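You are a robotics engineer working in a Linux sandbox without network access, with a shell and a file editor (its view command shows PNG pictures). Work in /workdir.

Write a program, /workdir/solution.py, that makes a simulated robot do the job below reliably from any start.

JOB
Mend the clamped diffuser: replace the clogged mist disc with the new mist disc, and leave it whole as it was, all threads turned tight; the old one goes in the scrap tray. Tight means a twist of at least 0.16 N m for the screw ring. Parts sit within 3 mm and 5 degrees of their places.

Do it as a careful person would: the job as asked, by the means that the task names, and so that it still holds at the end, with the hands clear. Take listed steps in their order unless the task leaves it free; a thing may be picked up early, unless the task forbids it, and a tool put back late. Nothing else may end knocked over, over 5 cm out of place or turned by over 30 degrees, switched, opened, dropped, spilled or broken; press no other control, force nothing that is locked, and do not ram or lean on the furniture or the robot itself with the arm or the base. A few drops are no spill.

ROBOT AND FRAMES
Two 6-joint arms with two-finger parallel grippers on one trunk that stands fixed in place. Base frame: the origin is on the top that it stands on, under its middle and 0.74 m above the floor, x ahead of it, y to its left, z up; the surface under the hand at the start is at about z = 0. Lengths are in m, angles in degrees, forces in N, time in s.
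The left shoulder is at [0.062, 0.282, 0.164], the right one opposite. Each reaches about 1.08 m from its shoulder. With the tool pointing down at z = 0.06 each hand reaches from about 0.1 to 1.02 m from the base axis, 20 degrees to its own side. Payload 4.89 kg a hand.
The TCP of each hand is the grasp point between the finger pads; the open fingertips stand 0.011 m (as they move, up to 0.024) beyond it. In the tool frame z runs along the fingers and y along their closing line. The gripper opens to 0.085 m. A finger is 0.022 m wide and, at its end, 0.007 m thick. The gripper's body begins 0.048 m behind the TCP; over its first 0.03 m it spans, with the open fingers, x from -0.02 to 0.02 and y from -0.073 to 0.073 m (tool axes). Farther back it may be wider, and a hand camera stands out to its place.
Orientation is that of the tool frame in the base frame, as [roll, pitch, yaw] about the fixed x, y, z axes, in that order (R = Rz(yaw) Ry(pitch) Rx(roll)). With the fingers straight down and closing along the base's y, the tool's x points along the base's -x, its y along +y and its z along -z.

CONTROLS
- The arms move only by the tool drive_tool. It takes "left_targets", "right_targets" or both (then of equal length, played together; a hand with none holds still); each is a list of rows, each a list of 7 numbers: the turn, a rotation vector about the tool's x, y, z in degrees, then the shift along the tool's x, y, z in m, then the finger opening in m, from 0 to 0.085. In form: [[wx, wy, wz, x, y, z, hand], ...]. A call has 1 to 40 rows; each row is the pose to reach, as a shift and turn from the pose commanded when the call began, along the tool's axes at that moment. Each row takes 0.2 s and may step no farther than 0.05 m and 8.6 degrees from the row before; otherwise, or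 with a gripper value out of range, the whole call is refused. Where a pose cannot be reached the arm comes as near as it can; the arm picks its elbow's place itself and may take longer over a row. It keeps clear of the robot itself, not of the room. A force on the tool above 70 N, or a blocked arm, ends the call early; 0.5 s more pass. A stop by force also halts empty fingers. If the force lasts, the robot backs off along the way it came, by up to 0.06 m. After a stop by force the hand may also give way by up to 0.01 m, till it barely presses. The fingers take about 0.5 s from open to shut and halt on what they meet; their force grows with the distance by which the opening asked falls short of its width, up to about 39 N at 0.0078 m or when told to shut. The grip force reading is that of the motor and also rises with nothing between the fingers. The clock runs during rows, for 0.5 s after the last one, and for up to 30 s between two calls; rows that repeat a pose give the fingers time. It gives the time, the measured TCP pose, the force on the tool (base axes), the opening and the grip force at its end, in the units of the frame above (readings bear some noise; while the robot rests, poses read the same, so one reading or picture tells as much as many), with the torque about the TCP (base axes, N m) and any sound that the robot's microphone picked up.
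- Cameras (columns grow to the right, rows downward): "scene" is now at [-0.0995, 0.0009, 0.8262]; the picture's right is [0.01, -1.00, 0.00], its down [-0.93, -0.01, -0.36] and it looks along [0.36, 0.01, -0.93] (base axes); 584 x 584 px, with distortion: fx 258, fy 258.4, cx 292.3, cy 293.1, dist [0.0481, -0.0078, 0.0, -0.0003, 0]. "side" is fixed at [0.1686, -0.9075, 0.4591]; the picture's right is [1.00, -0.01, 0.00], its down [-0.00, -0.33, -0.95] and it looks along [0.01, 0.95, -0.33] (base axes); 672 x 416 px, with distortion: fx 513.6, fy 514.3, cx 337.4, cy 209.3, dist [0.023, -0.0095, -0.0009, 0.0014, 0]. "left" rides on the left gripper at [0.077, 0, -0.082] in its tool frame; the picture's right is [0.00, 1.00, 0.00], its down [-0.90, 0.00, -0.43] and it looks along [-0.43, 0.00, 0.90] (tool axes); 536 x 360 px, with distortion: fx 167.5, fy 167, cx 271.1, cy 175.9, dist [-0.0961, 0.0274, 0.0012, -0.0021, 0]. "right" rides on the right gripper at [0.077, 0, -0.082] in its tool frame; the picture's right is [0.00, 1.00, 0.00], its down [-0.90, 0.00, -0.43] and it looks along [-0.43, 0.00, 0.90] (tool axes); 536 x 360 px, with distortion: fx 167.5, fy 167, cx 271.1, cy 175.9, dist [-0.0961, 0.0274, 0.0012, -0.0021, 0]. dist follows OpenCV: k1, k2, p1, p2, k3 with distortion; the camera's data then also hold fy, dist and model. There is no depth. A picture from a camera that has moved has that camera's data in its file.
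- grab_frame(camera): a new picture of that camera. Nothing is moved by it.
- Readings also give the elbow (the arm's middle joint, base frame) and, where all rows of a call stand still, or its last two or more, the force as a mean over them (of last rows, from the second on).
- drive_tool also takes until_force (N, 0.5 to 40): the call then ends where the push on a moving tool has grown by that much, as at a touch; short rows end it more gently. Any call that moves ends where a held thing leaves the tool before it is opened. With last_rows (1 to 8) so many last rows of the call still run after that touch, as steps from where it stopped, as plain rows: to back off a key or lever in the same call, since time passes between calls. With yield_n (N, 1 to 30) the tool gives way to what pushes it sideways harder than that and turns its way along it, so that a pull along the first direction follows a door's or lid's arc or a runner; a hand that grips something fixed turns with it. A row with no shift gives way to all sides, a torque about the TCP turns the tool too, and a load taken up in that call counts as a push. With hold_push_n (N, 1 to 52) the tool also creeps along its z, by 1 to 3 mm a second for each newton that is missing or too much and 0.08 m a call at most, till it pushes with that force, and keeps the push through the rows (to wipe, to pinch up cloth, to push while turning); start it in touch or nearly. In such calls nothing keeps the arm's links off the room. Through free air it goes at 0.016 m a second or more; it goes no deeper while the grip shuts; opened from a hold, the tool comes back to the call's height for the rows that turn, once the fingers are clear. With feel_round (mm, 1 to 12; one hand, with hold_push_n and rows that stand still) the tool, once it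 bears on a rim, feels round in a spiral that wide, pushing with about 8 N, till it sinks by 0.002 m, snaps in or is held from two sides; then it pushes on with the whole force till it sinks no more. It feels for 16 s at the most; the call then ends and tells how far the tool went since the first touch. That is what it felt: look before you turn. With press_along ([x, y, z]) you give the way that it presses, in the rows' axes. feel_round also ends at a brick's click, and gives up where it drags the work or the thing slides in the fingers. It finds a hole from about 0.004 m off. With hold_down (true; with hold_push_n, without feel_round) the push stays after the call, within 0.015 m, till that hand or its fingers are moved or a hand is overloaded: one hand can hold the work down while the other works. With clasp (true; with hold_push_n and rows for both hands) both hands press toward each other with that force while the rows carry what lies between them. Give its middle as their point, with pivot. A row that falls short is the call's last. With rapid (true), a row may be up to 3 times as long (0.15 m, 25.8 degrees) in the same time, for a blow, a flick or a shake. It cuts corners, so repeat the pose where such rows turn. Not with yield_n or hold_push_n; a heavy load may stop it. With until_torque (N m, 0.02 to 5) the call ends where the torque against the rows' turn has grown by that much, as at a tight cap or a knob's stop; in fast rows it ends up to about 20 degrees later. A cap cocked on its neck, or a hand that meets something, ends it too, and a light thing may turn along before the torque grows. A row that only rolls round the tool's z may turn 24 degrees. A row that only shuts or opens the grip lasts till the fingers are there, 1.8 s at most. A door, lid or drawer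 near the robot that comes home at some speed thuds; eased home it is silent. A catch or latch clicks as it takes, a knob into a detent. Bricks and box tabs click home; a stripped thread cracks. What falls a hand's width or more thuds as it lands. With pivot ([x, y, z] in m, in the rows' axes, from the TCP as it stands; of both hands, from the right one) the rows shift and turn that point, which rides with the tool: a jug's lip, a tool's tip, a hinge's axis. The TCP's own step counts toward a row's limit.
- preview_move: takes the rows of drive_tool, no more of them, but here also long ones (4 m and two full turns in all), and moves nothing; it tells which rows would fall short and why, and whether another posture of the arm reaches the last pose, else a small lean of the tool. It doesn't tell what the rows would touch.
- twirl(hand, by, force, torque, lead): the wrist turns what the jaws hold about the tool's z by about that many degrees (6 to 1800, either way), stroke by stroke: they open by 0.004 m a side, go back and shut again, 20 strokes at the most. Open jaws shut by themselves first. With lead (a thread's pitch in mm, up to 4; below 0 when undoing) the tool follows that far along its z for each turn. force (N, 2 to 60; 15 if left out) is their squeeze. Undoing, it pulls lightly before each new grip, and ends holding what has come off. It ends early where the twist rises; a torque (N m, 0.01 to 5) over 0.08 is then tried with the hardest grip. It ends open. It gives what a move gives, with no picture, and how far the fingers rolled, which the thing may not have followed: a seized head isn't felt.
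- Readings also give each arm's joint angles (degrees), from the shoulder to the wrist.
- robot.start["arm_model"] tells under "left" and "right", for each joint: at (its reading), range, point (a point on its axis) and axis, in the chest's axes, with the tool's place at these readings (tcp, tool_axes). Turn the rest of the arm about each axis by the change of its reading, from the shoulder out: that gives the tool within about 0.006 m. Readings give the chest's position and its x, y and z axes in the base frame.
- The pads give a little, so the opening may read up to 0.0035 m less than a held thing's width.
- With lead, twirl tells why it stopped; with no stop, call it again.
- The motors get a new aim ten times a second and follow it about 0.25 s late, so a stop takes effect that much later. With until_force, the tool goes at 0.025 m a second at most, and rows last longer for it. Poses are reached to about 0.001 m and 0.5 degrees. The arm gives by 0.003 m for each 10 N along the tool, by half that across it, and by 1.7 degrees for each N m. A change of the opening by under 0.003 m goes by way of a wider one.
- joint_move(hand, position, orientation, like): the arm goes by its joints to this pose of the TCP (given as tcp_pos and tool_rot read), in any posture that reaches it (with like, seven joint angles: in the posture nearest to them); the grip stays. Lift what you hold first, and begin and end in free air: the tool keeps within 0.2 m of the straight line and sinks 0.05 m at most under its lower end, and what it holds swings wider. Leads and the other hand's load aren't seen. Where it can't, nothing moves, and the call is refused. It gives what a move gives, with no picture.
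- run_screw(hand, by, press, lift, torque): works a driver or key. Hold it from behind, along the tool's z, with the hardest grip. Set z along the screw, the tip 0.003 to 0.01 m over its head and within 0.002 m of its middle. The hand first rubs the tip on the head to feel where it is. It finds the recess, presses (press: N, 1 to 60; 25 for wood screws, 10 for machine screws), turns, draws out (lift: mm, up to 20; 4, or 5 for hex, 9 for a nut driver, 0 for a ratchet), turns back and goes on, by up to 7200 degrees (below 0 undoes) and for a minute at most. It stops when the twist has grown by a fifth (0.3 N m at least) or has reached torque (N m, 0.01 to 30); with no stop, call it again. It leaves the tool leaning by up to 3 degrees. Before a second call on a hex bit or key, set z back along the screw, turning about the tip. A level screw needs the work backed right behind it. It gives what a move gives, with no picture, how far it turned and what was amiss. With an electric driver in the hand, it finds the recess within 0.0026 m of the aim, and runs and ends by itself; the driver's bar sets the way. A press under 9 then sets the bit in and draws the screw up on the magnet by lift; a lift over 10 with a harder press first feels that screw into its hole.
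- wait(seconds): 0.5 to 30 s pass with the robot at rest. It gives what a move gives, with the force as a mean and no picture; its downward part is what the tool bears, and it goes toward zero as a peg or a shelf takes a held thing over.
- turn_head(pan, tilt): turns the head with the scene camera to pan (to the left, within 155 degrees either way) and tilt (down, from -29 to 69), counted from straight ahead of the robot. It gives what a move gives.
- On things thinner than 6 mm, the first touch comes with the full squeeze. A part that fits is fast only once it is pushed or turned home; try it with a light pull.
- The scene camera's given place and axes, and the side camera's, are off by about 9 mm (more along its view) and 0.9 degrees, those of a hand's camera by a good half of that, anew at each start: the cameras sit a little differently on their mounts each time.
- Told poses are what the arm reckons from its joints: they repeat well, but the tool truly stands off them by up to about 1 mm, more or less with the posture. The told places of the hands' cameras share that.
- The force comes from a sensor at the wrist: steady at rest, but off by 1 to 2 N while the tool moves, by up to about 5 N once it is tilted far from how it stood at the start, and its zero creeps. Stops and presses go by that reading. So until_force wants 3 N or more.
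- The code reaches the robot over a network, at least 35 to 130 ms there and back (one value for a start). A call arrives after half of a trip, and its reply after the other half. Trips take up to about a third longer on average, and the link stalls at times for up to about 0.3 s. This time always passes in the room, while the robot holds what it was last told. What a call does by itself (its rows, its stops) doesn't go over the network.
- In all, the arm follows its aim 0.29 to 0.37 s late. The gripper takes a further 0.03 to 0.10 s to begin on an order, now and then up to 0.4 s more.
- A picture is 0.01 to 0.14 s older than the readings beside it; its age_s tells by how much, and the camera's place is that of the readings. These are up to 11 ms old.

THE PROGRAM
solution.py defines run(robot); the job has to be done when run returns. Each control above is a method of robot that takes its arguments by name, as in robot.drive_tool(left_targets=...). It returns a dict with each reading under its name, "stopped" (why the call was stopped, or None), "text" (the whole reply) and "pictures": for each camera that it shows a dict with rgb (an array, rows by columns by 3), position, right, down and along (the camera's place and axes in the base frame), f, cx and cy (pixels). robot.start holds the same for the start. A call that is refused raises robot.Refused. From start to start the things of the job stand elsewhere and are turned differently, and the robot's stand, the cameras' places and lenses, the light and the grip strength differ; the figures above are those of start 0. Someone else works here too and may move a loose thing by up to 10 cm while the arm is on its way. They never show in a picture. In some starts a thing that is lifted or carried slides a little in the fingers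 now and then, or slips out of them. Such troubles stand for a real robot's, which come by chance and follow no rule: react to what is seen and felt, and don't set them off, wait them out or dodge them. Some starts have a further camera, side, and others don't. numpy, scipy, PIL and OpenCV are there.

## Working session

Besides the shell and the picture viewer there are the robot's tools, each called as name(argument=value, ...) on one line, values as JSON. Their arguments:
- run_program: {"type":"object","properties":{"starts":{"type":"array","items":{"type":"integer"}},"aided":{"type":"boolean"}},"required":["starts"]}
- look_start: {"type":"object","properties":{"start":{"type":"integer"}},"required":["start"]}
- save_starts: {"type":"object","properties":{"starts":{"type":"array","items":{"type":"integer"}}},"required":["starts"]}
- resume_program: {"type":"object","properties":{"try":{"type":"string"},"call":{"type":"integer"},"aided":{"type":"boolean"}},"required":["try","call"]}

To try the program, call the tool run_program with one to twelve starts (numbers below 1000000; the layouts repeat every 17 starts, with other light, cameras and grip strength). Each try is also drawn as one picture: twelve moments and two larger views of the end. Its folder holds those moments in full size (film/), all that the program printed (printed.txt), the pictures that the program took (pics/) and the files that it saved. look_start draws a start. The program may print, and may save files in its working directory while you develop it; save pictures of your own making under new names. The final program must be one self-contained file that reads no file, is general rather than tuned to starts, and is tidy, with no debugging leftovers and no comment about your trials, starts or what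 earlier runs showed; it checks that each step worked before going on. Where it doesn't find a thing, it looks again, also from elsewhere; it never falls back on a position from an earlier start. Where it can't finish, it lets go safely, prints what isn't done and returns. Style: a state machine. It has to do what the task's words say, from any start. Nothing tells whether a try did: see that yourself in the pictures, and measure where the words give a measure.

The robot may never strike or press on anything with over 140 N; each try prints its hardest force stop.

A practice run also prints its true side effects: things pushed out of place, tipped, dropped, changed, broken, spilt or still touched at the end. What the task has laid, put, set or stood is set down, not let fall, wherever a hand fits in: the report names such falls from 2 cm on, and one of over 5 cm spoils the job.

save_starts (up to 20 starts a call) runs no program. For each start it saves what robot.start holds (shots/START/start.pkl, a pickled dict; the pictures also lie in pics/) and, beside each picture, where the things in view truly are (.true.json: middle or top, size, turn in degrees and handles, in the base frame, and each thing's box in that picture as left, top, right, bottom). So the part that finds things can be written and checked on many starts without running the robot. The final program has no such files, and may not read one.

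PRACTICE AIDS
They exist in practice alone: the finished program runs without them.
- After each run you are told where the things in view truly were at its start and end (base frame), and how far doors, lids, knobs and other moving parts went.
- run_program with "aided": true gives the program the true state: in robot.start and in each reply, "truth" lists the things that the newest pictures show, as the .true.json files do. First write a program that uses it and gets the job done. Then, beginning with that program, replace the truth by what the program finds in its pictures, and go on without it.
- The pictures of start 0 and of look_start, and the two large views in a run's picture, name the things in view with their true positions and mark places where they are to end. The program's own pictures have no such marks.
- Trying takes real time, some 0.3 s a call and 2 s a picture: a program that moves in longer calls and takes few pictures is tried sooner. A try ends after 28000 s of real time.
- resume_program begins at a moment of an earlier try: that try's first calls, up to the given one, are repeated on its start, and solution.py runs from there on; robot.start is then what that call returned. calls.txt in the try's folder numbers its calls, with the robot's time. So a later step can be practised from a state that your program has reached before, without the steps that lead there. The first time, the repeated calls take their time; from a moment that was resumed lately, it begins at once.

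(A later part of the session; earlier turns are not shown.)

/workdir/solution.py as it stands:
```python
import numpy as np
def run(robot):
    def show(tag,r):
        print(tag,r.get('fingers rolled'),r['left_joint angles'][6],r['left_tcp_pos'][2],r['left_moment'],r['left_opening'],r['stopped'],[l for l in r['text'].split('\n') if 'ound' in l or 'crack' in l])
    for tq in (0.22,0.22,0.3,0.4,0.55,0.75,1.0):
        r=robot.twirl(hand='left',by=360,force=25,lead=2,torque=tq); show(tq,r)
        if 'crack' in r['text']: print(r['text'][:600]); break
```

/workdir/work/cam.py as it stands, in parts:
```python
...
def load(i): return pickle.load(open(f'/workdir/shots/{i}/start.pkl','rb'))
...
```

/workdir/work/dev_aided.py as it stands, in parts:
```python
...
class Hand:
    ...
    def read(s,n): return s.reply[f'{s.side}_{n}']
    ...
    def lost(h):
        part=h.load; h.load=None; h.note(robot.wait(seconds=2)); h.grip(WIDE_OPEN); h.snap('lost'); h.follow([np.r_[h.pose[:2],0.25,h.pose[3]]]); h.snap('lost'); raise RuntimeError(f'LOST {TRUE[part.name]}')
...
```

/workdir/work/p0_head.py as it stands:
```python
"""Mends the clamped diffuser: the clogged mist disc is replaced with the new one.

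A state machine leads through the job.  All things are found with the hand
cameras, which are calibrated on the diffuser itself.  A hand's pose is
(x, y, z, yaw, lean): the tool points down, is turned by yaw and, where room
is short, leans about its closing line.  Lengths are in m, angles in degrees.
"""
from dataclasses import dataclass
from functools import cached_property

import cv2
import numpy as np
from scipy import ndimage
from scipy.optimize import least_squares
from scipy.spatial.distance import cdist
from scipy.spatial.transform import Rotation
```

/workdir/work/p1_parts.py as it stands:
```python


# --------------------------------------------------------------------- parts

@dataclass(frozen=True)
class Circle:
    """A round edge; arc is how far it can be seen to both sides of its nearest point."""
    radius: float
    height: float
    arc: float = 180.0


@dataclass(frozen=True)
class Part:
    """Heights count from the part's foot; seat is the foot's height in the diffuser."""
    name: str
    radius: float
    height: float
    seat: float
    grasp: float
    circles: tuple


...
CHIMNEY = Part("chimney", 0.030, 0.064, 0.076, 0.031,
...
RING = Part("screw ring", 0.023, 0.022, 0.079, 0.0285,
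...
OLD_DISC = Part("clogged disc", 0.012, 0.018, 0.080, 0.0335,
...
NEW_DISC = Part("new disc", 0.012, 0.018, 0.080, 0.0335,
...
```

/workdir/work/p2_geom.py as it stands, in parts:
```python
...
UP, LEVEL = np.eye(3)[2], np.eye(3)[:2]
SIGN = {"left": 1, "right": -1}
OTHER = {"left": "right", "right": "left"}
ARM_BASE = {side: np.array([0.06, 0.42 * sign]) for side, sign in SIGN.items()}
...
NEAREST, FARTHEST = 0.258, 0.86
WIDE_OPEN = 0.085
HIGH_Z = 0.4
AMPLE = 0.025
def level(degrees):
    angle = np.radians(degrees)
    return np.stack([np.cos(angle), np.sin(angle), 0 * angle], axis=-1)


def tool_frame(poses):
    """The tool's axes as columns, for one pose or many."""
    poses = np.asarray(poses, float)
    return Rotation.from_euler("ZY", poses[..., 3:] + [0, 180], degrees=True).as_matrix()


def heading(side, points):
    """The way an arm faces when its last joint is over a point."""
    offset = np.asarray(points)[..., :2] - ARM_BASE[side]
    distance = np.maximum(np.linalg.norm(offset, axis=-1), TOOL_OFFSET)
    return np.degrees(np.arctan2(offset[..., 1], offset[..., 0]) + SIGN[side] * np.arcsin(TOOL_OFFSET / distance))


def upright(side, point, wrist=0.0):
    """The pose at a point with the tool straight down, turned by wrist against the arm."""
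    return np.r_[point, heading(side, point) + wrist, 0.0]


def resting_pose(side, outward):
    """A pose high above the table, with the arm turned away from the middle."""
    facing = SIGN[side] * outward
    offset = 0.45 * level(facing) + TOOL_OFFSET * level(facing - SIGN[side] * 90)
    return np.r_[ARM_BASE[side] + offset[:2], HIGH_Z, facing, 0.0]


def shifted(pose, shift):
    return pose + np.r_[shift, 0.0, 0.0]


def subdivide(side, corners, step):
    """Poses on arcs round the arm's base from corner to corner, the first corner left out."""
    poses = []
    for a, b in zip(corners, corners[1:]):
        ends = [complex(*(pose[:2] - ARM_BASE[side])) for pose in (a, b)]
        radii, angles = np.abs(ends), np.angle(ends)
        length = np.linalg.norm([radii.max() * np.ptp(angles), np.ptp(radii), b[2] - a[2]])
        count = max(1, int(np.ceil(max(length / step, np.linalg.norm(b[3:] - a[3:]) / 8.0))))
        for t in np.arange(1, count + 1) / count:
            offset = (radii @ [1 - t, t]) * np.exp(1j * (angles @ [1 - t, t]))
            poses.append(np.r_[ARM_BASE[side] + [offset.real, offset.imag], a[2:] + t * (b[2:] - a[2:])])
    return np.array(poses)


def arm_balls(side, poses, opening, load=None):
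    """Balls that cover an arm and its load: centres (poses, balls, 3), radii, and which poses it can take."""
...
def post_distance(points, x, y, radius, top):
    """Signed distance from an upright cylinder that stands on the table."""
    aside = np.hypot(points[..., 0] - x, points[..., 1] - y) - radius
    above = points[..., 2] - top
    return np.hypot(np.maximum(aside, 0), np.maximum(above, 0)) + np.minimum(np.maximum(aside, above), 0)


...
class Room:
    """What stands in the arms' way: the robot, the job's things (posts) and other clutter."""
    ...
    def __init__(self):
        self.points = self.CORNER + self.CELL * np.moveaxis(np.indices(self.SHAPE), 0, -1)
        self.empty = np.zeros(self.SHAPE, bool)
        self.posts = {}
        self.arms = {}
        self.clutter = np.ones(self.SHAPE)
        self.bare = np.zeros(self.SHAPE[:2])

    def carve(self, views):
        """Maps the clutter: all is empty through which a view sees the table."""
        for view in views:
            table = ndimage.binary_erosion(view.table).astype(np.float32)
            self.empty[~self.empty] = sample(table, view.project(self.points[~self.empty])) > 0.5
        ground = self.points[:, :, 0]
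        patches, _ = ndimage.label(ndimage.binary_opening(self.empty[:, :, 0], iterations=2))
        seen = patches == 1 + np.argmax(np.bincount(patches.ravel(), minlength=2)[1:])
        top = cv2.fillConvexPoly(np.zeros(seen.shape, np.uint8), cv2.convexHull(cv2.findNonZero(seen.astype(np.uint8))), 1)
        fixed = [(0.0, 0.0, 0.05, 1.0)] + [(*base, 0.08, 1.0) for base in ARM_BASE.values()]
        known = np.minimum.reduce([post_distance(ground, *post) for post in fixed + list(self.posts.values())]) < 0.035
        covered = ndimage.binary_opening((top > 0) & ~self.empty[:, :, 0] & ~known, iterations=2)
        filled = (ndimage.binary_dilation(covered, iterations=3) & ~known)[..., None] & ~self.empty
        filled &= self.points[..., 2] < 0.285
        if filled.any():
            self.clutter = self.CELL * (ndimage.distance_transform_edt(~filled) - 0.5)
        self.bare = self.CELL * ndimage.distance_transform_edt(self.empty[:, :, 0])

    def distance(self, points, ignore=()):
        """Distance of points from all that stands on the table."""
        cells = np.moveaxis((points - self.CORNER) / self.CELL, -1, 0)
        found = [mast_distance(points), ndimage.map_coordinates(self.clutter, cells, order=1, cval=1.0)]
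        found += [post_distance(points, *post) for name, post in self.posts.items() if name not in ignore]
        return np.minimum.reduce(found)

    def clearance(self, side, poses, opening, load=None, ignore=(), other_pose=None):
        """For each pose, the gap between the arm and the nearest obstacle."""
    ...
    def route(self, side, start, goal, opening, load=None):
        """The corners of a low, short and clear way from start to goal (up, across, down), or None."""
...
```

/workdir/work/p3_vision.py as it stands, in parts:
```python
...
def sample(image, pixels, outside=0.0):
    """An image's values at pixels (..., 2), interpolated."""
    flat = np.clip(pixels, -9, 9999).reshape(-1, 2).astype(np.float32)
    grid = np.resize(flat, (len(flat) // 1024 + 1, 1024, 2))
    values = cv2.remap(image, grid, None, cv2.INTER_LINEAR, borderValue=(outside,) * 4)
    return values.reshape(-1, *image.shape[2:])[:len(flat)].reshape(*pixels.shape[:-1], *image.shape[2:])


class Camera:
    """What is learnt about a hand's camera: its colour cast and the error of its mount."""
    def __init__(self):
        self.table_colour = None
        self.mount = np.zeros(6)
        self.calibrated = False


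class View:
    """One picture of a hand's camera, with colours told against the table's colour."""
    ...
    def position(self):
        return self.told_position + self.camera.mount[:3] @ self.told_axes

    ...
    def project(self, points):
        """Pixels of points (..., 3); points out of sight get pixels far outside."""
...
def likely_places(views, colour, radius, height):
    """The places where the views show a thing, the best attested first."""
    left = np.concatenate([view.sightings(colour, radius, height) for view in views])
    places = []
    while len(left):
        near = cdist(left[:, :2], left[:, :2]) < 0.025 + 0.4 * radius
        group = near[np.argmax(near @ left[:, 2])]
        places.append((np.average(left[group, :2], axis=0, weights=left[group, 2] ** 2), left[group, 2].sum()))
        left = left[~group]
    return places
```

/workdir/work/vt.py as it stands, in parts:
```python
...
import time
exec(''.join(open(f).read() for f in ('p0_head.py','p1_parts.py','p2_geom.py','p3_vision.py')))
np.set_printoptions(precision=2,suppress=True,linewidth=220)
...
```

View /workdir/work/v.png

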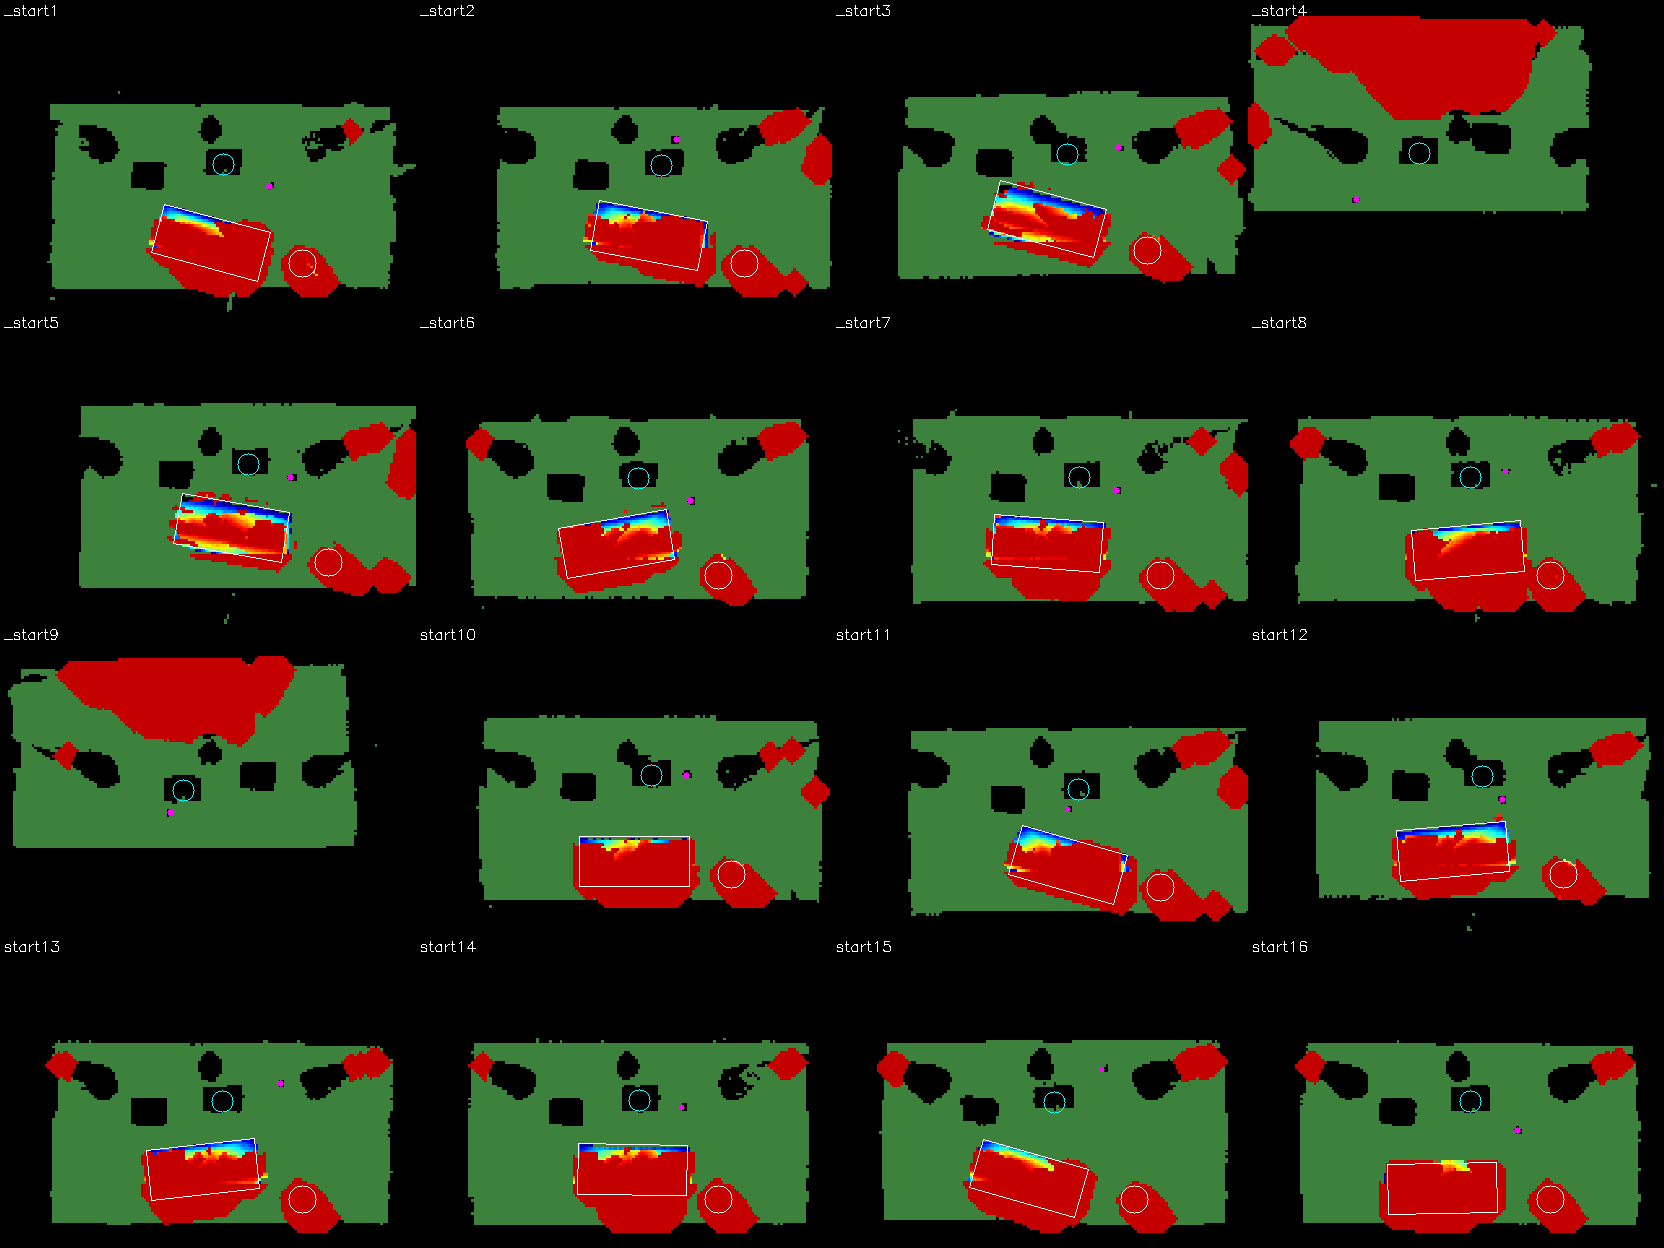

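```bash
cd /workdir/work; python3 - <<'E'
s=open('p2_geom.py').read()
a=s.index("    def carve"); b=s.index("    def distance(self")
s=s[:a]+'''    def hidden_by_robot(self, eye):
        """The cells of the table that the arms hide from a point."""
        rays = self.points[:, :, 0] - eye
        rays /= np.linalg.norm(rays, axis=-1, keepdims=True)
        hidden = np.zeros(self.SHAPE[:2], bool)
        for side, pose in self.arms.items():
            centres, radii, _ = arm_balls(side, pose, WIDE_OPEN)
            centres = np.r_[centres[0, :-2], [[*ARM_BASE[side], z] for z in (0.02, 0.1, 0.17)]] - eye
            radii = np.r_[radii[:-2], [0.076] * 3] + 0.015
            along = np.maximum(rays @ centres.T, 0)
            hidden |= ((centres ** 2).sum(1) - along ** 2 < radii ** 2).any(-1)
        return hidden

    def carve(self, view):
        """Notes what a new view shows: all is empty through which it sees the table."""
        table = ndimage.binary_erosion(view.table).astype(np.float32)
        self.empty[~self.empty] = sample(table, view.project(self.points[~self.empty])) > 0.5
        self.covered |= ((sample(1 - table, view.project(self.points[:, :, 0])) > 0.5)
                         & ~self.hidden_by_robot(view.position))

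    def map_clutter(self):
        """Takes for clutter what covers the table and is neither the robot nor a known thing."""
        bare = self.empty[:, :, 0]
        patches, _ = ndimage.label(ndimage.binary_opening(bare, iterations=2))
        seen = (patches == 1 + np.argmax(np.bincount(patches.ravel(), minlength=2)[1:])).astype(np.uint8)
        top = cv2.fillConvexPoly(seen, cv2.convexHull(cv2.findNonZero(seen)), 1) > 0
        posts = [(0.0, 0.0, 0.05, 1.0), *[(*base, 0.08, 1.0) for base in ARM_BASE.values()], *self.posts.values()]
        known = np.minimum.reduce([post_distance(self.points[:, :, 0], *post) for post in posts]) < 0.035
        footprint = ndimage.binary_opening(top & self.covered & ~bare & ~known, iterations=2)
        filled = (ndimage.binary_dilation(footprint, iterations=3) & ~known)[..., None] & ~self.empty
        filled &= self.points[..., 2] < 0.285
        if filled.any():
            self.clutter = self.CELL * (ndimage.distance_transform_edt(~filled) - 0.5)
        self.bare = self.CELL * ndimage.distance_transform_edt(bare)

'''+s[b:]
s=s.replace("""        self.posts = {}
        self.arms""","""        self.covered = np.zeros(self.SHAPE[:2], bool)
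        self.posts = {}
        self.arms""")
s=s.replace('''def subdivide(''','''def grasp_pose(part, foot, yaw, lean=0.0):
    """The pose that holds a part standing at foot."""
    fingers = tool_frame([0, 0, 0, yaw, lean])[:, 2]
    return np.r_[foot + part.height / 2 * UP - (part.grasp - part.height / 2) * fingers, yaw, lean]


def hover_pose(part, grasp):
    """The pose, back along the fingers from a grasp, from which the part is looked at."""
    return shifted(grasp, (part.grasp - part.height - 0.045) * tool_frame(grasp)[:, 2])


def subdivide(''')
open('p2_geom.py','w').write(s)
s=open('p1_parts.py').read()
s=s[:s.index('@dataclass(frozen=True)\nclass Part')]+'''@dataclass(frozen=True)
class Part:
    """Heights count from the part's foot; seat is the foot's height in the diffuser."""
    name: str
    colour: str
    radius: float
    height: float
    seat: float
    grasp: float
    circles: tuple


CHIMNEY = Part("chimney", "white", 0.030, 0.064, 0.076, 0.031,
               (Circle(0.0096, 0.064), Circle(0.0127, 0.064), Circle(0.0295, 0.0315, 130)))
RING = Part("screw ring", "grey", 0.023, 0.022, 0.079, 0.0285,
            (Circle(0.0087, 0.022), Circle(0.0219, 0.022), Circle(0.0222, 0.0, 60)))
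OLD_DISC = Part("clogged disc", "brown", 0.012, 0.018, 0.080, 0.0335,
                (Circle(0.0119, 0.018), Circle(0.0112, 0.0, 70)))
NEW_DISC = Part("new disc", "blue", 0.012, 0.018, 0.080, 0.0335,
                (Circle(0.0086, 0.018), Circle(0.0119, 0.018), Circle(0.0112, 0.0, 70)))
BODY = (Circle(0.042, 0.0833), Circle(0.0325, 0.0833))
NECK_TOP = 0.087
THREAD_PITCH_MM, THREAD_LENGTH = 2, 0.006
TIGHT = 0.28
TRAY_RADIUS, TRAY_FLOOR, TRAY_RIM = 0.064, 0.004, 0.025
'''
open('p1_parts.py','w').write(s)
s=open('p3_vision.py').read()
s=s.replace('''        self.calibrated = False
''','''
    def learn_table(self, views):
        """Takes the commonest colour on the ground before the robot for the table's."""
        ground = np.stack(np.meshgrid(np.arange(-0.05, 0.3, 0.005), np.arange(-0.35, 0.35, 0.005), [0.0]), -1)
        colours = np.concatenate([sample(cv2.GaussianBlur(view.rgb, (0, 0), 1), view.project(ground)).reshape(-1, 3)
                                  for view in views])
        colours = colours[colours[:, 1] > 45] + 6
        self.table_colour = np.median(colours / colours[:, 1:2], axis=0)
''')
s=s.replace("""        places.append((np.average(left[group, :2], axis=0, weights=left[group, 2] ** 2), left[group, 2].sum()))
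""","""        if left[group, 2].sum() > 0.45:
            places.append(np.average(left[group, :2], axis=0, weights=left[group, 2] ** 2) @ LEVEL)
""")
open('p3_vision.py','w').write(s)
E
cat > p4_hand.py <<'E'


# --------------------------------------------------------------------- hands

SQUEEZE, SLACK = 0.0075, 0.018
TOUCH = 6.0
SEEN = 0.48


class Trouble(Exception):
    """A step did not work."""


class Hand:
    """One arm with its gripper and camera; every move starts from the measured pose."""

    def __init__(self, robot, side, room):
        self.robot, self.side, self.room = robot, side, room
        self.camera = Camera()
        self.opening = WIDE_OPEN
        self.outward = None
        self.diffuser = None
        self.load = None
        self.hold = None
        self.note(robot.start)

    def note(self, reply):
        """Takes over a reply's readings and notices if the load has gone."""
        self.stopped = reply.get("stopped") or ""
        self.position = np.array(reply[f"{self.side}_tcp_pos"], float)
        self.frame = Rotation.from_euler("xyz", reply[f"{self.side}_tool_rot"], degrees=True).as_matrix()
        self.width = reply[f"{self.side}_opening"]
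        joints = reply[f"{self.side}_joint angles"]
        yaw = np.degrees(np.arctan2(-self.frame[0, 1], self.frame[1, 1]))
        yaw += 360 * round((SIGN[self.side] * (joints[6] - joints[0]) - yaw) / 360)
        self.pose = np.r_[self.position, yaw, np.degrees(np.arcsin(self.frame[2, 0]))]
        self.room.arms[self.side] = self.pose
        if self.load and not self.grips(self.load):
            lost, self.load = self.load, None
            raise Trouble(f"the {lost.name} slipped out of the fingers")

    def grips(self, part):
        return abs(self.width - 2 * part.radius) < 0.004

    @property
    def load_foot(self):
        return self.position + self.frame @ self.hold

    def drive(self, rows, **options):
        rows = [[*map(float, row), float(self.opening)] for row in rows]
        self.note(self.robot.drive_tool(**{f"{self.side}_targets": rows}, **options))

    def grip(self, opening):
        if opening != self.opening:
            self.opening = opening
            self.drive(np.zeros((1, 6)))

    def follow(self, corners, step=0.035, **options):
        """Moves through the corners and comes to rest; tells whether it got there."""
        poses = subdivide(self.side, [self.pose, *corners], step)
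        while len(poses):
            within = np.cumprod(np.abs(poses[:38, 3] - self.pose[3]) < 160).sum()
            piece, poses = poses[:within], poses[within:]
            turns = Rotation.from_matrix(self.frame.T @ tool_frame(piece)).as_rotvec(degrees=True)
            rows = np.c_[turns, (piece[:, :3] - self.position) @ self.frame]
            self.drive([*rows, rows[-1], rows[-1]], **options)
            if self.stopped or np.linalg.norm(piece[-1, :3] - self.position) > 0.008:
                return False
        return True

    def travel(self, goal):
        corners = self.room.route(self.side, self.pose, goal, max(self.opening, self.width), self.load)
        if corners is None:
            raise Trouble(f"the {self.side} arm has no clear way")
        self.outward = None
        if not self.follow(corners, 0.035 if self.load else 0.044):
            raise Trouble(f"the {self.side} arm did not get through")

    def rise(self, z):
        if self.position[2] < z - 0.002:
            self.follow([shifted(self.pose, (z - self.position[2]) * UP)], 0.015)

    def rest(self, outward):
        if self.outward != outward:
            self.travel(resting_pose(self.side, outward))
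            self.outward = outward

    def lower(self, depth):
        """Goes down by at most depth until it surely bears on something; tells whether it does."""
        goal = shifted(self.pose, -depth * UP)
        for _ in range(4):
            before = self.position[2]
            if self.follow([goal], 0.002, until_force=TOUCH):
                return False
            if before - self.position[2] < 0.0008:
                break
        return True

    def twirl(self, degrees, **options):
        """Turns the ring along its thread until the twirl has a reason to stop."""
        self.note(self.robot.twirl(hand=self.side, by=degrees, force=25,
                                   lead=int(np.sign(degrees)) * THREAD_PITCH_MM, **options))
        self.opening = min(self.width, WIDE_OPEN)

    def look(self):
        return View(self.robot.grab_frame(camera=self.side)["pictures"][self.side], self.camera)

    def see(self, part, foot, extent):
        """Where a part stands, within extent of foot, or None."""
        found, quality = locate([self.look()], part.circles, foot, LEVEL, (extent, extent))
        return found if quality > SEEN else None

    def watch_load(self):
        """Measures how the load has slid in the fingers."""
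        ways = [UP, self.frame[:, 1]]
        found, quality = locate([self.look()], self.load.circles, self.load_foot, ways, (0.009, 0.002))
        if quality > 0.4:
            self.hold = (found - self.position) @ self.frame
E
cat > p5_job.py <<'E'


# ----------------------------------------------------------------------- job

OUTWARD = (95, 70, 120, 45, 145, 20)
VIEWPOINTS = ((0.42, 0.22, 0.38, (0, -140)), (0.21, 0.13, 0.35, (-115, -10)))
MOST_TRIES = 6


class Job:
    """The states of the job; each can be entered again and returns the next one."""

    def __init__(self, robot):
        self.robot = robot
        self.room = Room()
        self.hands = {side: Hand(robot, side, self.room) for side in SIGN}
        self.main = self.hand = self.hands["left"]
        self.diffuser = None
        self.tray = None
        self.places = {}
        self.searches = 0
        self.ring_is_on = True

    # ---- finding things

    def survey(self):
        """Views from high up by both hands, from other points each time; they also map the room."""
        self.searches += 1
        aside = 0.05 * min(self.searches - 1, 1) * level(137.0 * self.searches)
        for hand in self.hands.values():
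            hand.rise(0.33)
        for hand in sorted(self.hands.values(), key=lambda hand: -SIGN[hand.side] * hand.position[1]):
            hand.rest(20)
        views = []
        for hand in self.hands.values():
            sign, taken = SIGN[hand.side], []
            for x, y, z, wrists in VIEWPOINTS:
                for wrist in wrists:
                    hand.travel(upright(hand.side, aside + [x, sign * y, z], sign * wrist))
                    taken.append((hand.look(), dict(self.room.arms)))
            hand.rest(OUTWARD[0])
            if hand.camera.table_colour is None:
                hand.camera.learn_table([view for view, _ in taken])
            for view, arms in taken:
                self.room.carve(view, arms)
                views.append(view)
        return views

    def look_around(self):
        """Views to all sides from above the place where the hand is."""
        self.searches += 1
        hand, views = self.hand, []
        hand.rise(0.2)
        hand.grip(WIDE_OPEN)
        for wrist in (0, -115, 115):
            with suppress(Trouble):
                hand.travel(upright(hand.side, hand.position, wrist))
                views.append(hand.look())
        return views

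    def search(self, part):
        """The places on the table where a missing part may be."""
        views = self.look_around() if self.searches % 2 else self.survey()
        places = likely_places(views, part.colour, part.radius, 0.7 * part.height)
        return [place for place in places if np.linalg.norm(place - self.diffuser) > 0.05][:3]

    def note_place(self, part, foot, others=()):
        self.places[part] = [foot, *others]
        self.room.posts[part.name] = (*foot[:2], part.radius, foot[2] + part.height)

    def note_diffuser(self, foot):
        self.diffuser = foot
        self.room.posts.update(plate=(*foot[:2], 0.072, 0.008), clamp=(*foot[:2], 0.058, 0.04),
                               body=(*foot[:2], 0.043, NECK_TOP))

    def note_tray(self, middle):
        self.tray = middle + TRAY_FLOOR * UP
        self.room.posts["tray"] = (*middle[:2], 1.15 * TRAY_RADIUS, TRAY_RIM)

    def wrists_round(self, z, count):
        """Evenly spread wrist angles with most room for the working hand at height z over the diffuser."""
        hand = self.hand
        sets = [first + np.arange(count) * 90.0 for first in np.arange(-160.0, 161 - 90 * (count - 1), 5)]
        gaps = [self.room.clearance(hand.side, [upright(hand.side, self.diffuser + z * UP, wrist) for wrist in wrists],
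                                    hand.opening, ignore=self.beneath(self.diffuser)).min() for wrists in sets]
        return sets[np.argmax(np.minimum(gaps, AMPLE) - 1e-5 * np.abs(np.mean(sets, axis=1)))]

    def calibrate(self):
        """Calibrates the working hand's camera; the hand then knows the diffuser's place exactly."""
        hand = self.hand
        hand.grip(WIDE_OPEN)
        hand.travel(upright(hand.side, self.diffuser + 0.25 * UP))
        views = [hand.look()]
        guess, _ = locate(views, BODY, self.diffuser, LEVEL, (0.035, 0.035))
        for wrist in self.wrists_round(0.18, 4):
            hand.travel(upright(hand.side, guess + 0.18 * UP, wrist))
            views.append(hand.look())
        foot, quality = calibrate(views, guess)
        if quality < SEEN:
            hand.camera.mount = np.zeros(6)
            raise Trouble("the diffuser is not where it seemed to be")
        hand.diffuser = foot

    def inspect(self, part):
        """How far a part stands off its seat, seen from two sides; None if it is not there."""
        hand, views = self.hand, []
        seat = hand.diffuser + part.seat * UP
        z = part.seat + part.height + 0.045
        poses = [upright(hand.side, hand.diffuser + z * UP, wrist) for wrist in self.wrists_round(z, 2)]
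        for pose in sorted(poses, key=lambda pose: abs(pose[3] - hand.pose[3])):
            hand.travel(pose)
            views.append(hand.look())
        found, quality = locate(views, part.circles, seat + 0.004 * UP, np.eye(3), (0.005, 0.005, 0.008))
        if quality < SEEN:
            return None
        self.note_place(part, found)
        return found - seat

    # ---- choosing hands, poses and spots

    def beneath(self, foot):
        """The names of the things that stand at this very place."""
        return [name for name, (x, y, _, _) in self.room.posts.items() if np.hypot(x - foot[0], y - foot[1]) < 0.015]

    def roomiest(self, side, part, foot, leans=(0,), outward=None):
        """The best pose for holding a part at foot, and the room that it leaves."""
        hand = self.hands[side]
        wrists = np.arange(-150.0, 151.0, 15.0)
        poses = np.array([grasp_pose(part, foot, heading(side, foot) + wrist, lean) for lean in leans for wrist in wrists])
        other = None if outward is None else resting_pose(OTHER[side], outward)
        gaps = np.min([self.room.clearance(side, way, 2 * part.radius + SLACK, None, self.beneath(foot), other)
                       for way in (poses, [hover_pose(part, pose) for pose in poses])], axis=0)
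        twist = np.abs(poses[:, 3] - heading(side, foot) - (hand.pose[3] - heading(side, hand.pose)) / 2)
        merits = np.minimum(gaps, AMPLE) - 2e-5 * twist - 0.006 * (poses[:, 4] != 0) - 3e-4 * np.abs(poses[:, 4])
        return poses[merits.argmax()], merits.max()

    def use(self, side, outward=OUTWARD[0]):
        """Makes a hand the working one, with the other arm turned out of its way."""
        hand, other = self.hands[side], self.hands[OTHER[side]]
        if hand.diffuser is None and outward != OUTWARD[0]:
            self.use(side)
        if other.outward != outward:
            if hand.outward is None:
                hand.rest(20)
            other.rest(outward)
        self.hand = hand
        if hand.diffuser is None:
            self.calibrate()

    def choose_grasp(self, part, foot):
        """Takes the hand with most room at a part for the working one, and gives its grasp."""
        choices = []
        for side in SIGN:
            for rank, outward in enumerate(OUTWARD):
                pose, merit = self.roomiest(side, part, foot, (0, -12, 12, -24, 24) if foot[2] < 0.02 else (0,), outward)
                choices.append((merit - 0.0005 * rank - 0.01 * (side != self.main.side), merit, side, outward, pose))
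        _, merit, side, outward, pose = max(choices, key=lambda choice: choice[0])
        if merit < -0.022:
            raise Trouble(f"no hand has room to take the {part.name}")
        self.use(side, outward)
        return pose

    def free_spot(self):
        """A bare spot near the diffuser for the load, where the main hand can take it up again."""
        hand, part = self.hand, self.hand.load
        spots = self.room.points[::2, ::2, 0].reshape(-1, 3)
        gaps = np.minimum(self.room.bare[::2, ::2].ravel(), self.room.distance(spots + 0.005 * UP)) - part.radius
        merits = np.minimum(gaps, 0.05) - 0.1 * np.linalg.norm(spots - self.diffuser, axis=1)
        choices = []
        for index in [index for index in np.argsort(-merits) if gaps[index] > 0.012][:80]:
            pose, merit = self.roomiest(hand.side, part, spots[index], (round(hand.pose[4]),))
            _, later = self.roomiest(self.main.side, part, spots[index], outward=OUTWARD[0])
            choices.append((merits[index] + merit + later, spots[index], pose))
        if not choices:
            raise Trouble(f"there is no free spot for the {part.name}")
        return max(choices, key=lambda choice: choice[0])[1:]

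    # ---- handling parts

    def approach(self, part, foot):
        """Brings the open fingers round a part near foot; gives its foot, or None if it has moved on."""
        pose = self.choose_grasp(part, foot)
        hand = self.hand
        hand.rise(foot[2] + part.height + 0.03)
        hand.grip(2 * part.radius + SLACK)
        hand.travel(hover_pose(part, pose))
        seen = hand.see(part, foot, 0.03)
        if seen is None:
            raise Trouble(f"the {part.name} is not where it was")
        self.note_place(part, seen)
        if np.linalg.norm(seen - foot) > 0.012:
            return None
        pose = grasp_pose(part, seen, *pose[3:])
        hand.follow([hover_pose(part, pose)])
        if hand.follow([pose], 0.005, until_force=2 * TOUCH) and hand.see(part, seen, 0.003) is not None:
            return seen
        hand.follow([hover_pose(part, pose)], 0.01)
        return None

    def reach(self, part):
        """Brings the open fingers round a part, wherever it has got to; gives its foot."""
        trouble = Trouble(f"the {part.name} was not found")
        for _ in range(10):
            if not self.places.get(part):
                self.room.posts.pop(part.name, None)
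                self.places[part] = self.search(part)
                continue
            try:
                foot = self.approach(part, self.places[part][0])
                if foot is not None:
                    return foot
            except Trouble as reason:
                trouble = reason
                self.places[part].pop(0)
        raise trouble

    def lift(self, part, foot):
        """Shuts the fingers on a part that stands at foot and lifts it clear."""
        hand = self.hand
        hand.grip(2 * part.radius - SQUEEZE)
        if not hand.grips(part):
            raise Trouble(f"the fingers missed the {part.name}")
        hand.load, hand.hold = part, (foot - hand.position) @ hand.frame * [1, 0, 1]
        self.room.posts.pop(part.name, None)
        tops = [self.room.posts[name][3] for name in self.beneath(foot)]
        if not hand.follow([shifted(hand.pose, (max([foot[2], *tops]) + 0.02 - foot[2]) * UP)], 0.008):
            raise Trouble(f"the {part.name} did not come free")

    def take(self, part):
        """Gets a part into an upright hand that has room at the diffuser."""
        for _ in range(3):
            if self.hand.load is not part:
                self.lift(part, self.reach(part))
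            _, merit = self.roomiest(self.hand.side, part, self.diffuser + part.seat * UP)
            if abs(self.hand.pose[4]) < 3 and (self.hand is self.main or merit > 0.002):
                return
            self.set_aside()
        raise Trouble(f"the {part.name} could not be brought to the diffuser")

    def let_go(self, foot):
        hand, part = self.hand, self.hand.load
        hand.load = None
        hand.grip(2 * part.radius + SLACK)
        self.note_place(part, foot)
        hand.follow([hover_pose(part, hand.pose)], 0.01)

    def set_down(self, foot, pose):
        """Stands the load on a surface."""
        hand, part = self.hand, self.hand.load
        hand.travel(shifted(pose, 0.016 * UP))
        hand.lower(0.026)
        if hand.position[2] > pose[2] + 0.012:
            self.room.posts[f"thing at {foot}"] = (*foot[:2], 0.02, hand.load_foot[2])
            raise Trouble(f"something is under the {part.name}")
        self.let_go(foot)

    def set_aside(self):
        self.set_down(*self.free_spot())

    def insert(self, part, rest):
        """Brings a part down onto the diffuser until its foot is at height rest, and lets go."""
        self.take(part)
        hand = self.hand
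        top = max(self.room.posts[name][3] for name in self.beneath(self.diffuser))
        pose, _ = self.roomiest(hand.side, part, hand.diffuser + rest * UP)
        hand.travel(shifted(pose, (top + 0.016 - rest) * UP))
        self.places[part].insert(0, hand.diffuser + rest * UP)
        hand.watch_load()
        for _ in range(2):
            hand.follow([np.r_[hand.position + hand.diffuser + (top + 0.005) * UP - hand.load_foot, pose[3:]]], 0.004)
        hand.lower(top + 0.005 - rest + 0.007)
        hand.watch_load()
        if hand.load_foot[2] > rest + 0.002:
            hand.drive(np.zeros((3, 6)), hold_push_n=8, feel_round=3)
            hand.watch_load()
        self.let_go(hand.load_foot)

    def require_seated(self, part):
        offset = self.inspect(part)
        if offset is None or np.linalg.norm(offset[:2]) > 0.0025 or abs(offset[2]) > 0.0015:
            raise Trouble(f"the {part.name} does not sit in its place")

    def undo_ring(self):
        """Unscrews the ring and lifts it off."""
        self.reach(RING)
        hand = self.hand
        for _ in range(4):
            hand.twirl(-1260)
            if "come off" in hand.stopped:
                self.ring_is_on = False
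                self.note_place(RING, hand.diffuser + (RING.seat + THREAD_LENGTH) * UP)
                self.lift(RING, hand.position - RING.grasp * UP)
                return
        raise Trouble("the screw ring does not come off")

    # ---- states

    def find_things(self):
        """finding the diffuser, the tray and the new disc"""
        views = self.survey()
        diffusers = likely_places(views, "white", BODY[0].radius, 0.1)
        trays = likely_places(views, "red", TRAY_RADIUS, TRAY_RIM / 2)
        discs = likely_places(views, NEW_DISC.colour, NEW_DISC.radius, 0.7 * NEW_DISC.height)
        if not diffusers or not trays:
            raise Trouble("the diffuser or the tray was not seen")
        self.note_diffuser(diffusers[0])
        self.note_tray(trays[0])
        if discs:
            self.note_place(NEW_DISC, discs[0], discs[1:3])
        self.note_place(CHIMNEY, self.diffuser + CHIMNEY.seat * UP)
        self.room.map_clutter()
        distances = {side: np.linalg.norm(self.diffuser[:2] - ARM_BASE[side]) for side in SIGN}
        self.main = self.hands[min(SIGN, key=lambda side: distances[side] + (distances[side] < NEAREST + 0.005))]
        self.use(self.main.side)
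        self.note_diffuser(self.main.diffuser)
        for part in (CHIMNEY, RING, OLD_DISC):
            self.note_place(part, self.diffuser + part.seat * UP)
        return self.remove_chimney

    def remove_chimney(self):
        """taking off the chimney"""
        self.take(CHIMNEY)
        self.set_aside()
        return self.remove_ring

    def remove_ring(self):
        """unscrewing the ring"""
        if self.ring_is_on:
            self.undo_ring()
        self.take(RING)
        self.set_aside()
        return self.scrap_old_disc

    def scrap_old_disc(self):
        """putting the clogged disc in the scrap tray"""
        self.take(OLD_DISC)
        hand = self.hand
        for _ in range(3):
            pose, _ = self.roomiest(hand.side, OLD_DISC, self.tray)
            hand.travel(shifted(pose, 0.08 * UP))
            trays = likely_places([hand.look()], "red", TRAY_RADIUS, TRAY_RIM / 2)
            if not trays:
                self.set_aside()
                for middle in likely_places(self.survey(), "red", TRAY_RADIUS, TRAY_RIM / 2)[:1]:
                    self.note_tray(middle)
                raise Trouble("the tray is not where it was")
            if np.linalg.norm(trays[0][:2] - self.tray[:2]) < 0.02:
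                break
            self.note_tray(trays[0])
        self.set_down(self.tray, pose)
        if hand.see(OLD_DISC, self.tray, 0.02) is None:
            raise Trouble("the clogged disc is not seen in the tray")
        return self.insert_new_disc

    def insert_new_disc(self):
        """putting in the new disc"""
        self.insert(NEW_DISC, NEW_DISC.seat)
        self.require_seated(NEW_DISC)
        return self.set_on_ring

    def set_on_ring(self):
        """setting the ring on its thread"""
        if self.ring_is_on:
            self.undo_ring()
        self.insert(RING, RING.seat + THREAD_LENGTH)
        offset = self.inspect(RING)
        if offset is None or np.linalg.norm(offset[:2]) > 0.003 or offset[2] > THREAD_LENGTH + 0.003:
            raise Trouble("the screw ring does not rest on its thread")
        return self.tighten_ring

    def tighten_ring(self):
        """tightening the ring"""
        self.ring_is_on = True
        foot = self.reach(RING)
        hand = self.hand
        hand.follow([shifted(hand.pose, (hand.diffuser - hand.position) * [1, 1, 0])])
        stops = 0
        for _ in range(6):
            hand.twirl(1260, torque=TIGHT)
            stops = stops + 1 if "torque asked for" in hand.stopped else 0
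            if stops == 2:
                break
        hand.follow([hover_pose(RING, hand.pose)], 0.01)
        offset = self.inspect(RING)
        if offset is None or stops < 2 or abs(offset[2]) > 0.0012:
            return self.set_on_ring
        return self.replace_chimney

    def replace_chimney(self):
        """putting back the chimney"""
        self.insert(CHIMNEY, CHIMNEY.seat)
        self.require_seated(CHIMNEY)
        return None

    # ---- running

    def free_hand(self):
        """After trouble: draws back from whatever the fingers are at, keeping a load."""
        hand = self.hand
        with suppress(Trouble, self.robot.Refused):
            if not hand.load:
                hand.grip(min(max(hand.opening, hand.width + SLACK), WIDE_OPEN))
            hand.rise(min(hand.position[2] + 0.03, HIGH_Z))

    def withdraw(self):
        """Sets down what is still held and takes the hands clear."""
        for _ in range(3):
            with suppress(Trouble, self.robot.Refused):
                if self.hand.load:
                    self.set_aside()
                self.hand.rest(20)
                return
            self.free_hand()

    def run(self):
        states = [self.find_things, self.remove_chimney, self.remove_ring, self.scrap_old_disc,
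                  self.insert_new_disc, self.set_on_ring, self.tighten_ring, self.replace_chimney]
        state, tries = states[0], Counter()
        while state and tries[state] < MOST_TRIES:
            tries[state] += 1
            try:
                state = state()
            except (Trouble, self.robot.Refused) as trouble:
                print(f"While {state.__doc__}: {trouble}.")
                self.free_hand()
        self.withdraw()
        if state:
            print("Not done: " + "; ".join(left.__doc__ for left in states[states.index(state):]) + ".")
        else:
            print("The diffuser is mended.")


def run(robot):
    Job(robot).run()
E
python3 - <<'E'
s=open('p2_geom.py').read()
s=s.replace("def hidden_by_robot(self, eye):","def hidden_by_arms(self, eye, arms):").replace("for side, pose in self.arms.items():\n            centres, radii, _","for side, pose in arms.items():\n            centres, radii, _").replace("def carve(self, view):","def carve(self, view, arms):").replace("self.hidden_by_robot(view.position)","self.hidden_by_arms(view.position, arms)")
open('p2_geom.py','w').write(s)
s=open('p0_head.py').read()
s=s.replace("from dataclasses","from collections import Counter\nfrom contextlib import suppress\nfrom dataclasses")
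open('p0_head.py','w').write(s)
E
cat > dev.py <<'E'


# ==== dev hooks
import pickle, time, sys, traceback, builtins
np.set_printoptions(suppress=True, linewidth=200, precision=4)
_LOG = open('log.txt', 'w'); _S = {'clock': 0, 'n': 0, 'truth': {}}
def log(*a): builtins.print('%5.0f' % _S['clock'], *a, file=_LOG, flush=True)
def print(*a): log('PRINT', *a); builtins.print(*[str(x)[:130] for x in a])
def _r(x):
    if isinstance(x, Part): return x.name
    if isinstance(x, np.ndarray): return str(x.round(4))
    if isinstance(x, (tuple, list)): return '(' + ', '.join(_r(y) for y in x[:6]) + ')'
    if isinstance(x, float): return '%.4f' % x
    if isinstance(x, (View, Circle)): return '.'
    return getattr(x, '__name__', None) or str(x)
def _wrap(owner, name, args=True):
    f = getattr(owner, name)
    def g(self, *a, **k):
        t = time.process_time()
        try: r = f(self, *a, **k)
        except Trouble as e: log(name, _r(a), 'TROUBLE', e); raise
        log(name, getattr(self, 'side', ''), _r(a) if args else '', '->', _r(r), 'cpu%.1f' % (time.process_time() - t)); return r
    g.__doc__ = f.__doc__; g.__name__ = name; setattr(owner, name, g)
for _n in ('inspect', 'choose_grasp', 'free_spot', 'approach', 'search', 'use', 'calibrate', 'set_down', 'let_go', 'lift', 'find_things', 'remove_chimney', 'remove_ring', 'scrap_old_disc', 'insert_new_disc', 'set_on_ring', 'tighten_ring', 'replace_chimney'):
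    if hasattr(Job, _n): _wrap(Job, _n)
_wrap(Hand, 'lower')
_note = Hand.note
def _note2(self, reply):
    _S['clock'] = reply.get('clock', 0); self.reply = reply
    snd = [l for l in reply.get('text', '').split('\n') if 'sound' in l.lower() or 'feel' in l.lower() or 'felt' in l.lower()]
    if reply.get('stopped') or snd: log('   stop', self.side, reply.get(f'{self.side}_tcp_pos'), reply.get(f'{self.side}_ft_force'), reply.get(f'{self.side}_opening'), (reply.get('stopped') or '')[:150], reply.get('fingers rolled', ''), str(snd)[:300] if snd else '')
    _note(self, reply)
Hand.note = _note2
_follow = Hand.follow
def _follow2(self, corners, step=0.035, **k):
    r = _follow(self, corners, step, **k); e = self.pose - corners[-1]
    if not r and not self.stopped or (r and np.linalg.norm(e[:3]) > 0.003): log('   follow', self.side, r, corners[-1], 'err', e, [l[:250] for l in self.reply['text'].split('\n') if 'short' in l or 'reach' in l])
    return r
Hand.follow = _follow2
_look = Hand.look
def _look2(self):
    r = self.robot.grab_frame(camera=self.side); _S['n'] += 1; tag = sys._getframe(1).f_code.co_name
    pickle.dump({'pic': r['pictures'][self.side], 'side': self.side, 'truth': r.get('truth', []), 'arms': dict(self.room.arms), 'mount': self.camera.mount.copy(), 'table': self.camera.table_colour, 'load': self.load and self.load.name, 'hold': self.hold, 'pose': self.pose, 'diffuser': self.diffuser}, open('%03d_%s.pkl' % (_S['n'], tag), 'wb'))
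    for t in r.get('truth', []):
        if 'centre' in t and t['name'] in ('mist disc', 'clogged mist disc', 'screw ring', 'diffuser chimney', 'scrap tray'):
            v = (t['centre'], t.get('tilt')); o = _S['truth'].get(t['name'])
            if o is None or np.linalg.norm(np.subtract(o[0], v[0])) > 0.0005: log('      truth', _S['n'], t['name'], v)
            _S['truth'][t['name']] = v
    return View(r['pictures'][self.side], self.camera)
Hand.look = _look2
_locate = locate
def locate(views, circles, foot, ways, extents):
    r = _locate(views, circles, foot, ways, extents)
    if sys._getframe(1).f_code.co_name != '<listcomp>' and len(extents) < 3 or len(views) > 1: log('   locate', _S['n'], sys._getframe(1).f_code.co_name, r[0], 'd', ((r[0] - foot) * 1000).round(1), 'q%.2f' % r[1])
    return r
_cal = calibrate
def calibrate(views, guess):
    r = _cal(views, guess); log('   calib', r[0], 'q%.2f' % r[1], (views[0].camera.mount * 1000).round(1)); return r
def run(robot):
    job = Job(robot)
    try: job.run()
    except Exception: log(traceback.format_exc()); builtins.print(traceback.format_exc()[-300:])
    pickle.dump({'clutter': job.room.clutter.astype(np.float16), 'bare': job.room.bare, 'posts': job.room.posts}, open('room.pk', 'wb'))
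E
cat > build.sh <<'E'
cd /workdir/work
if [ "$1" = final ]; then cat p0_head.py p1_parts.py p2_geom.py p3_vision.py p4_hand.py p5_job.py > ../solution.py; else cat p0_head.py p1_parts.py p2_geom.py p3_vision.py p4_hand.py p5_job.py dev.py $1 > ../solution.py; fi
python3 -m py_compile ../solution.py && wc -l ../solution.py
E
sh build.sh
```

```text
1126 ../solution.py
```

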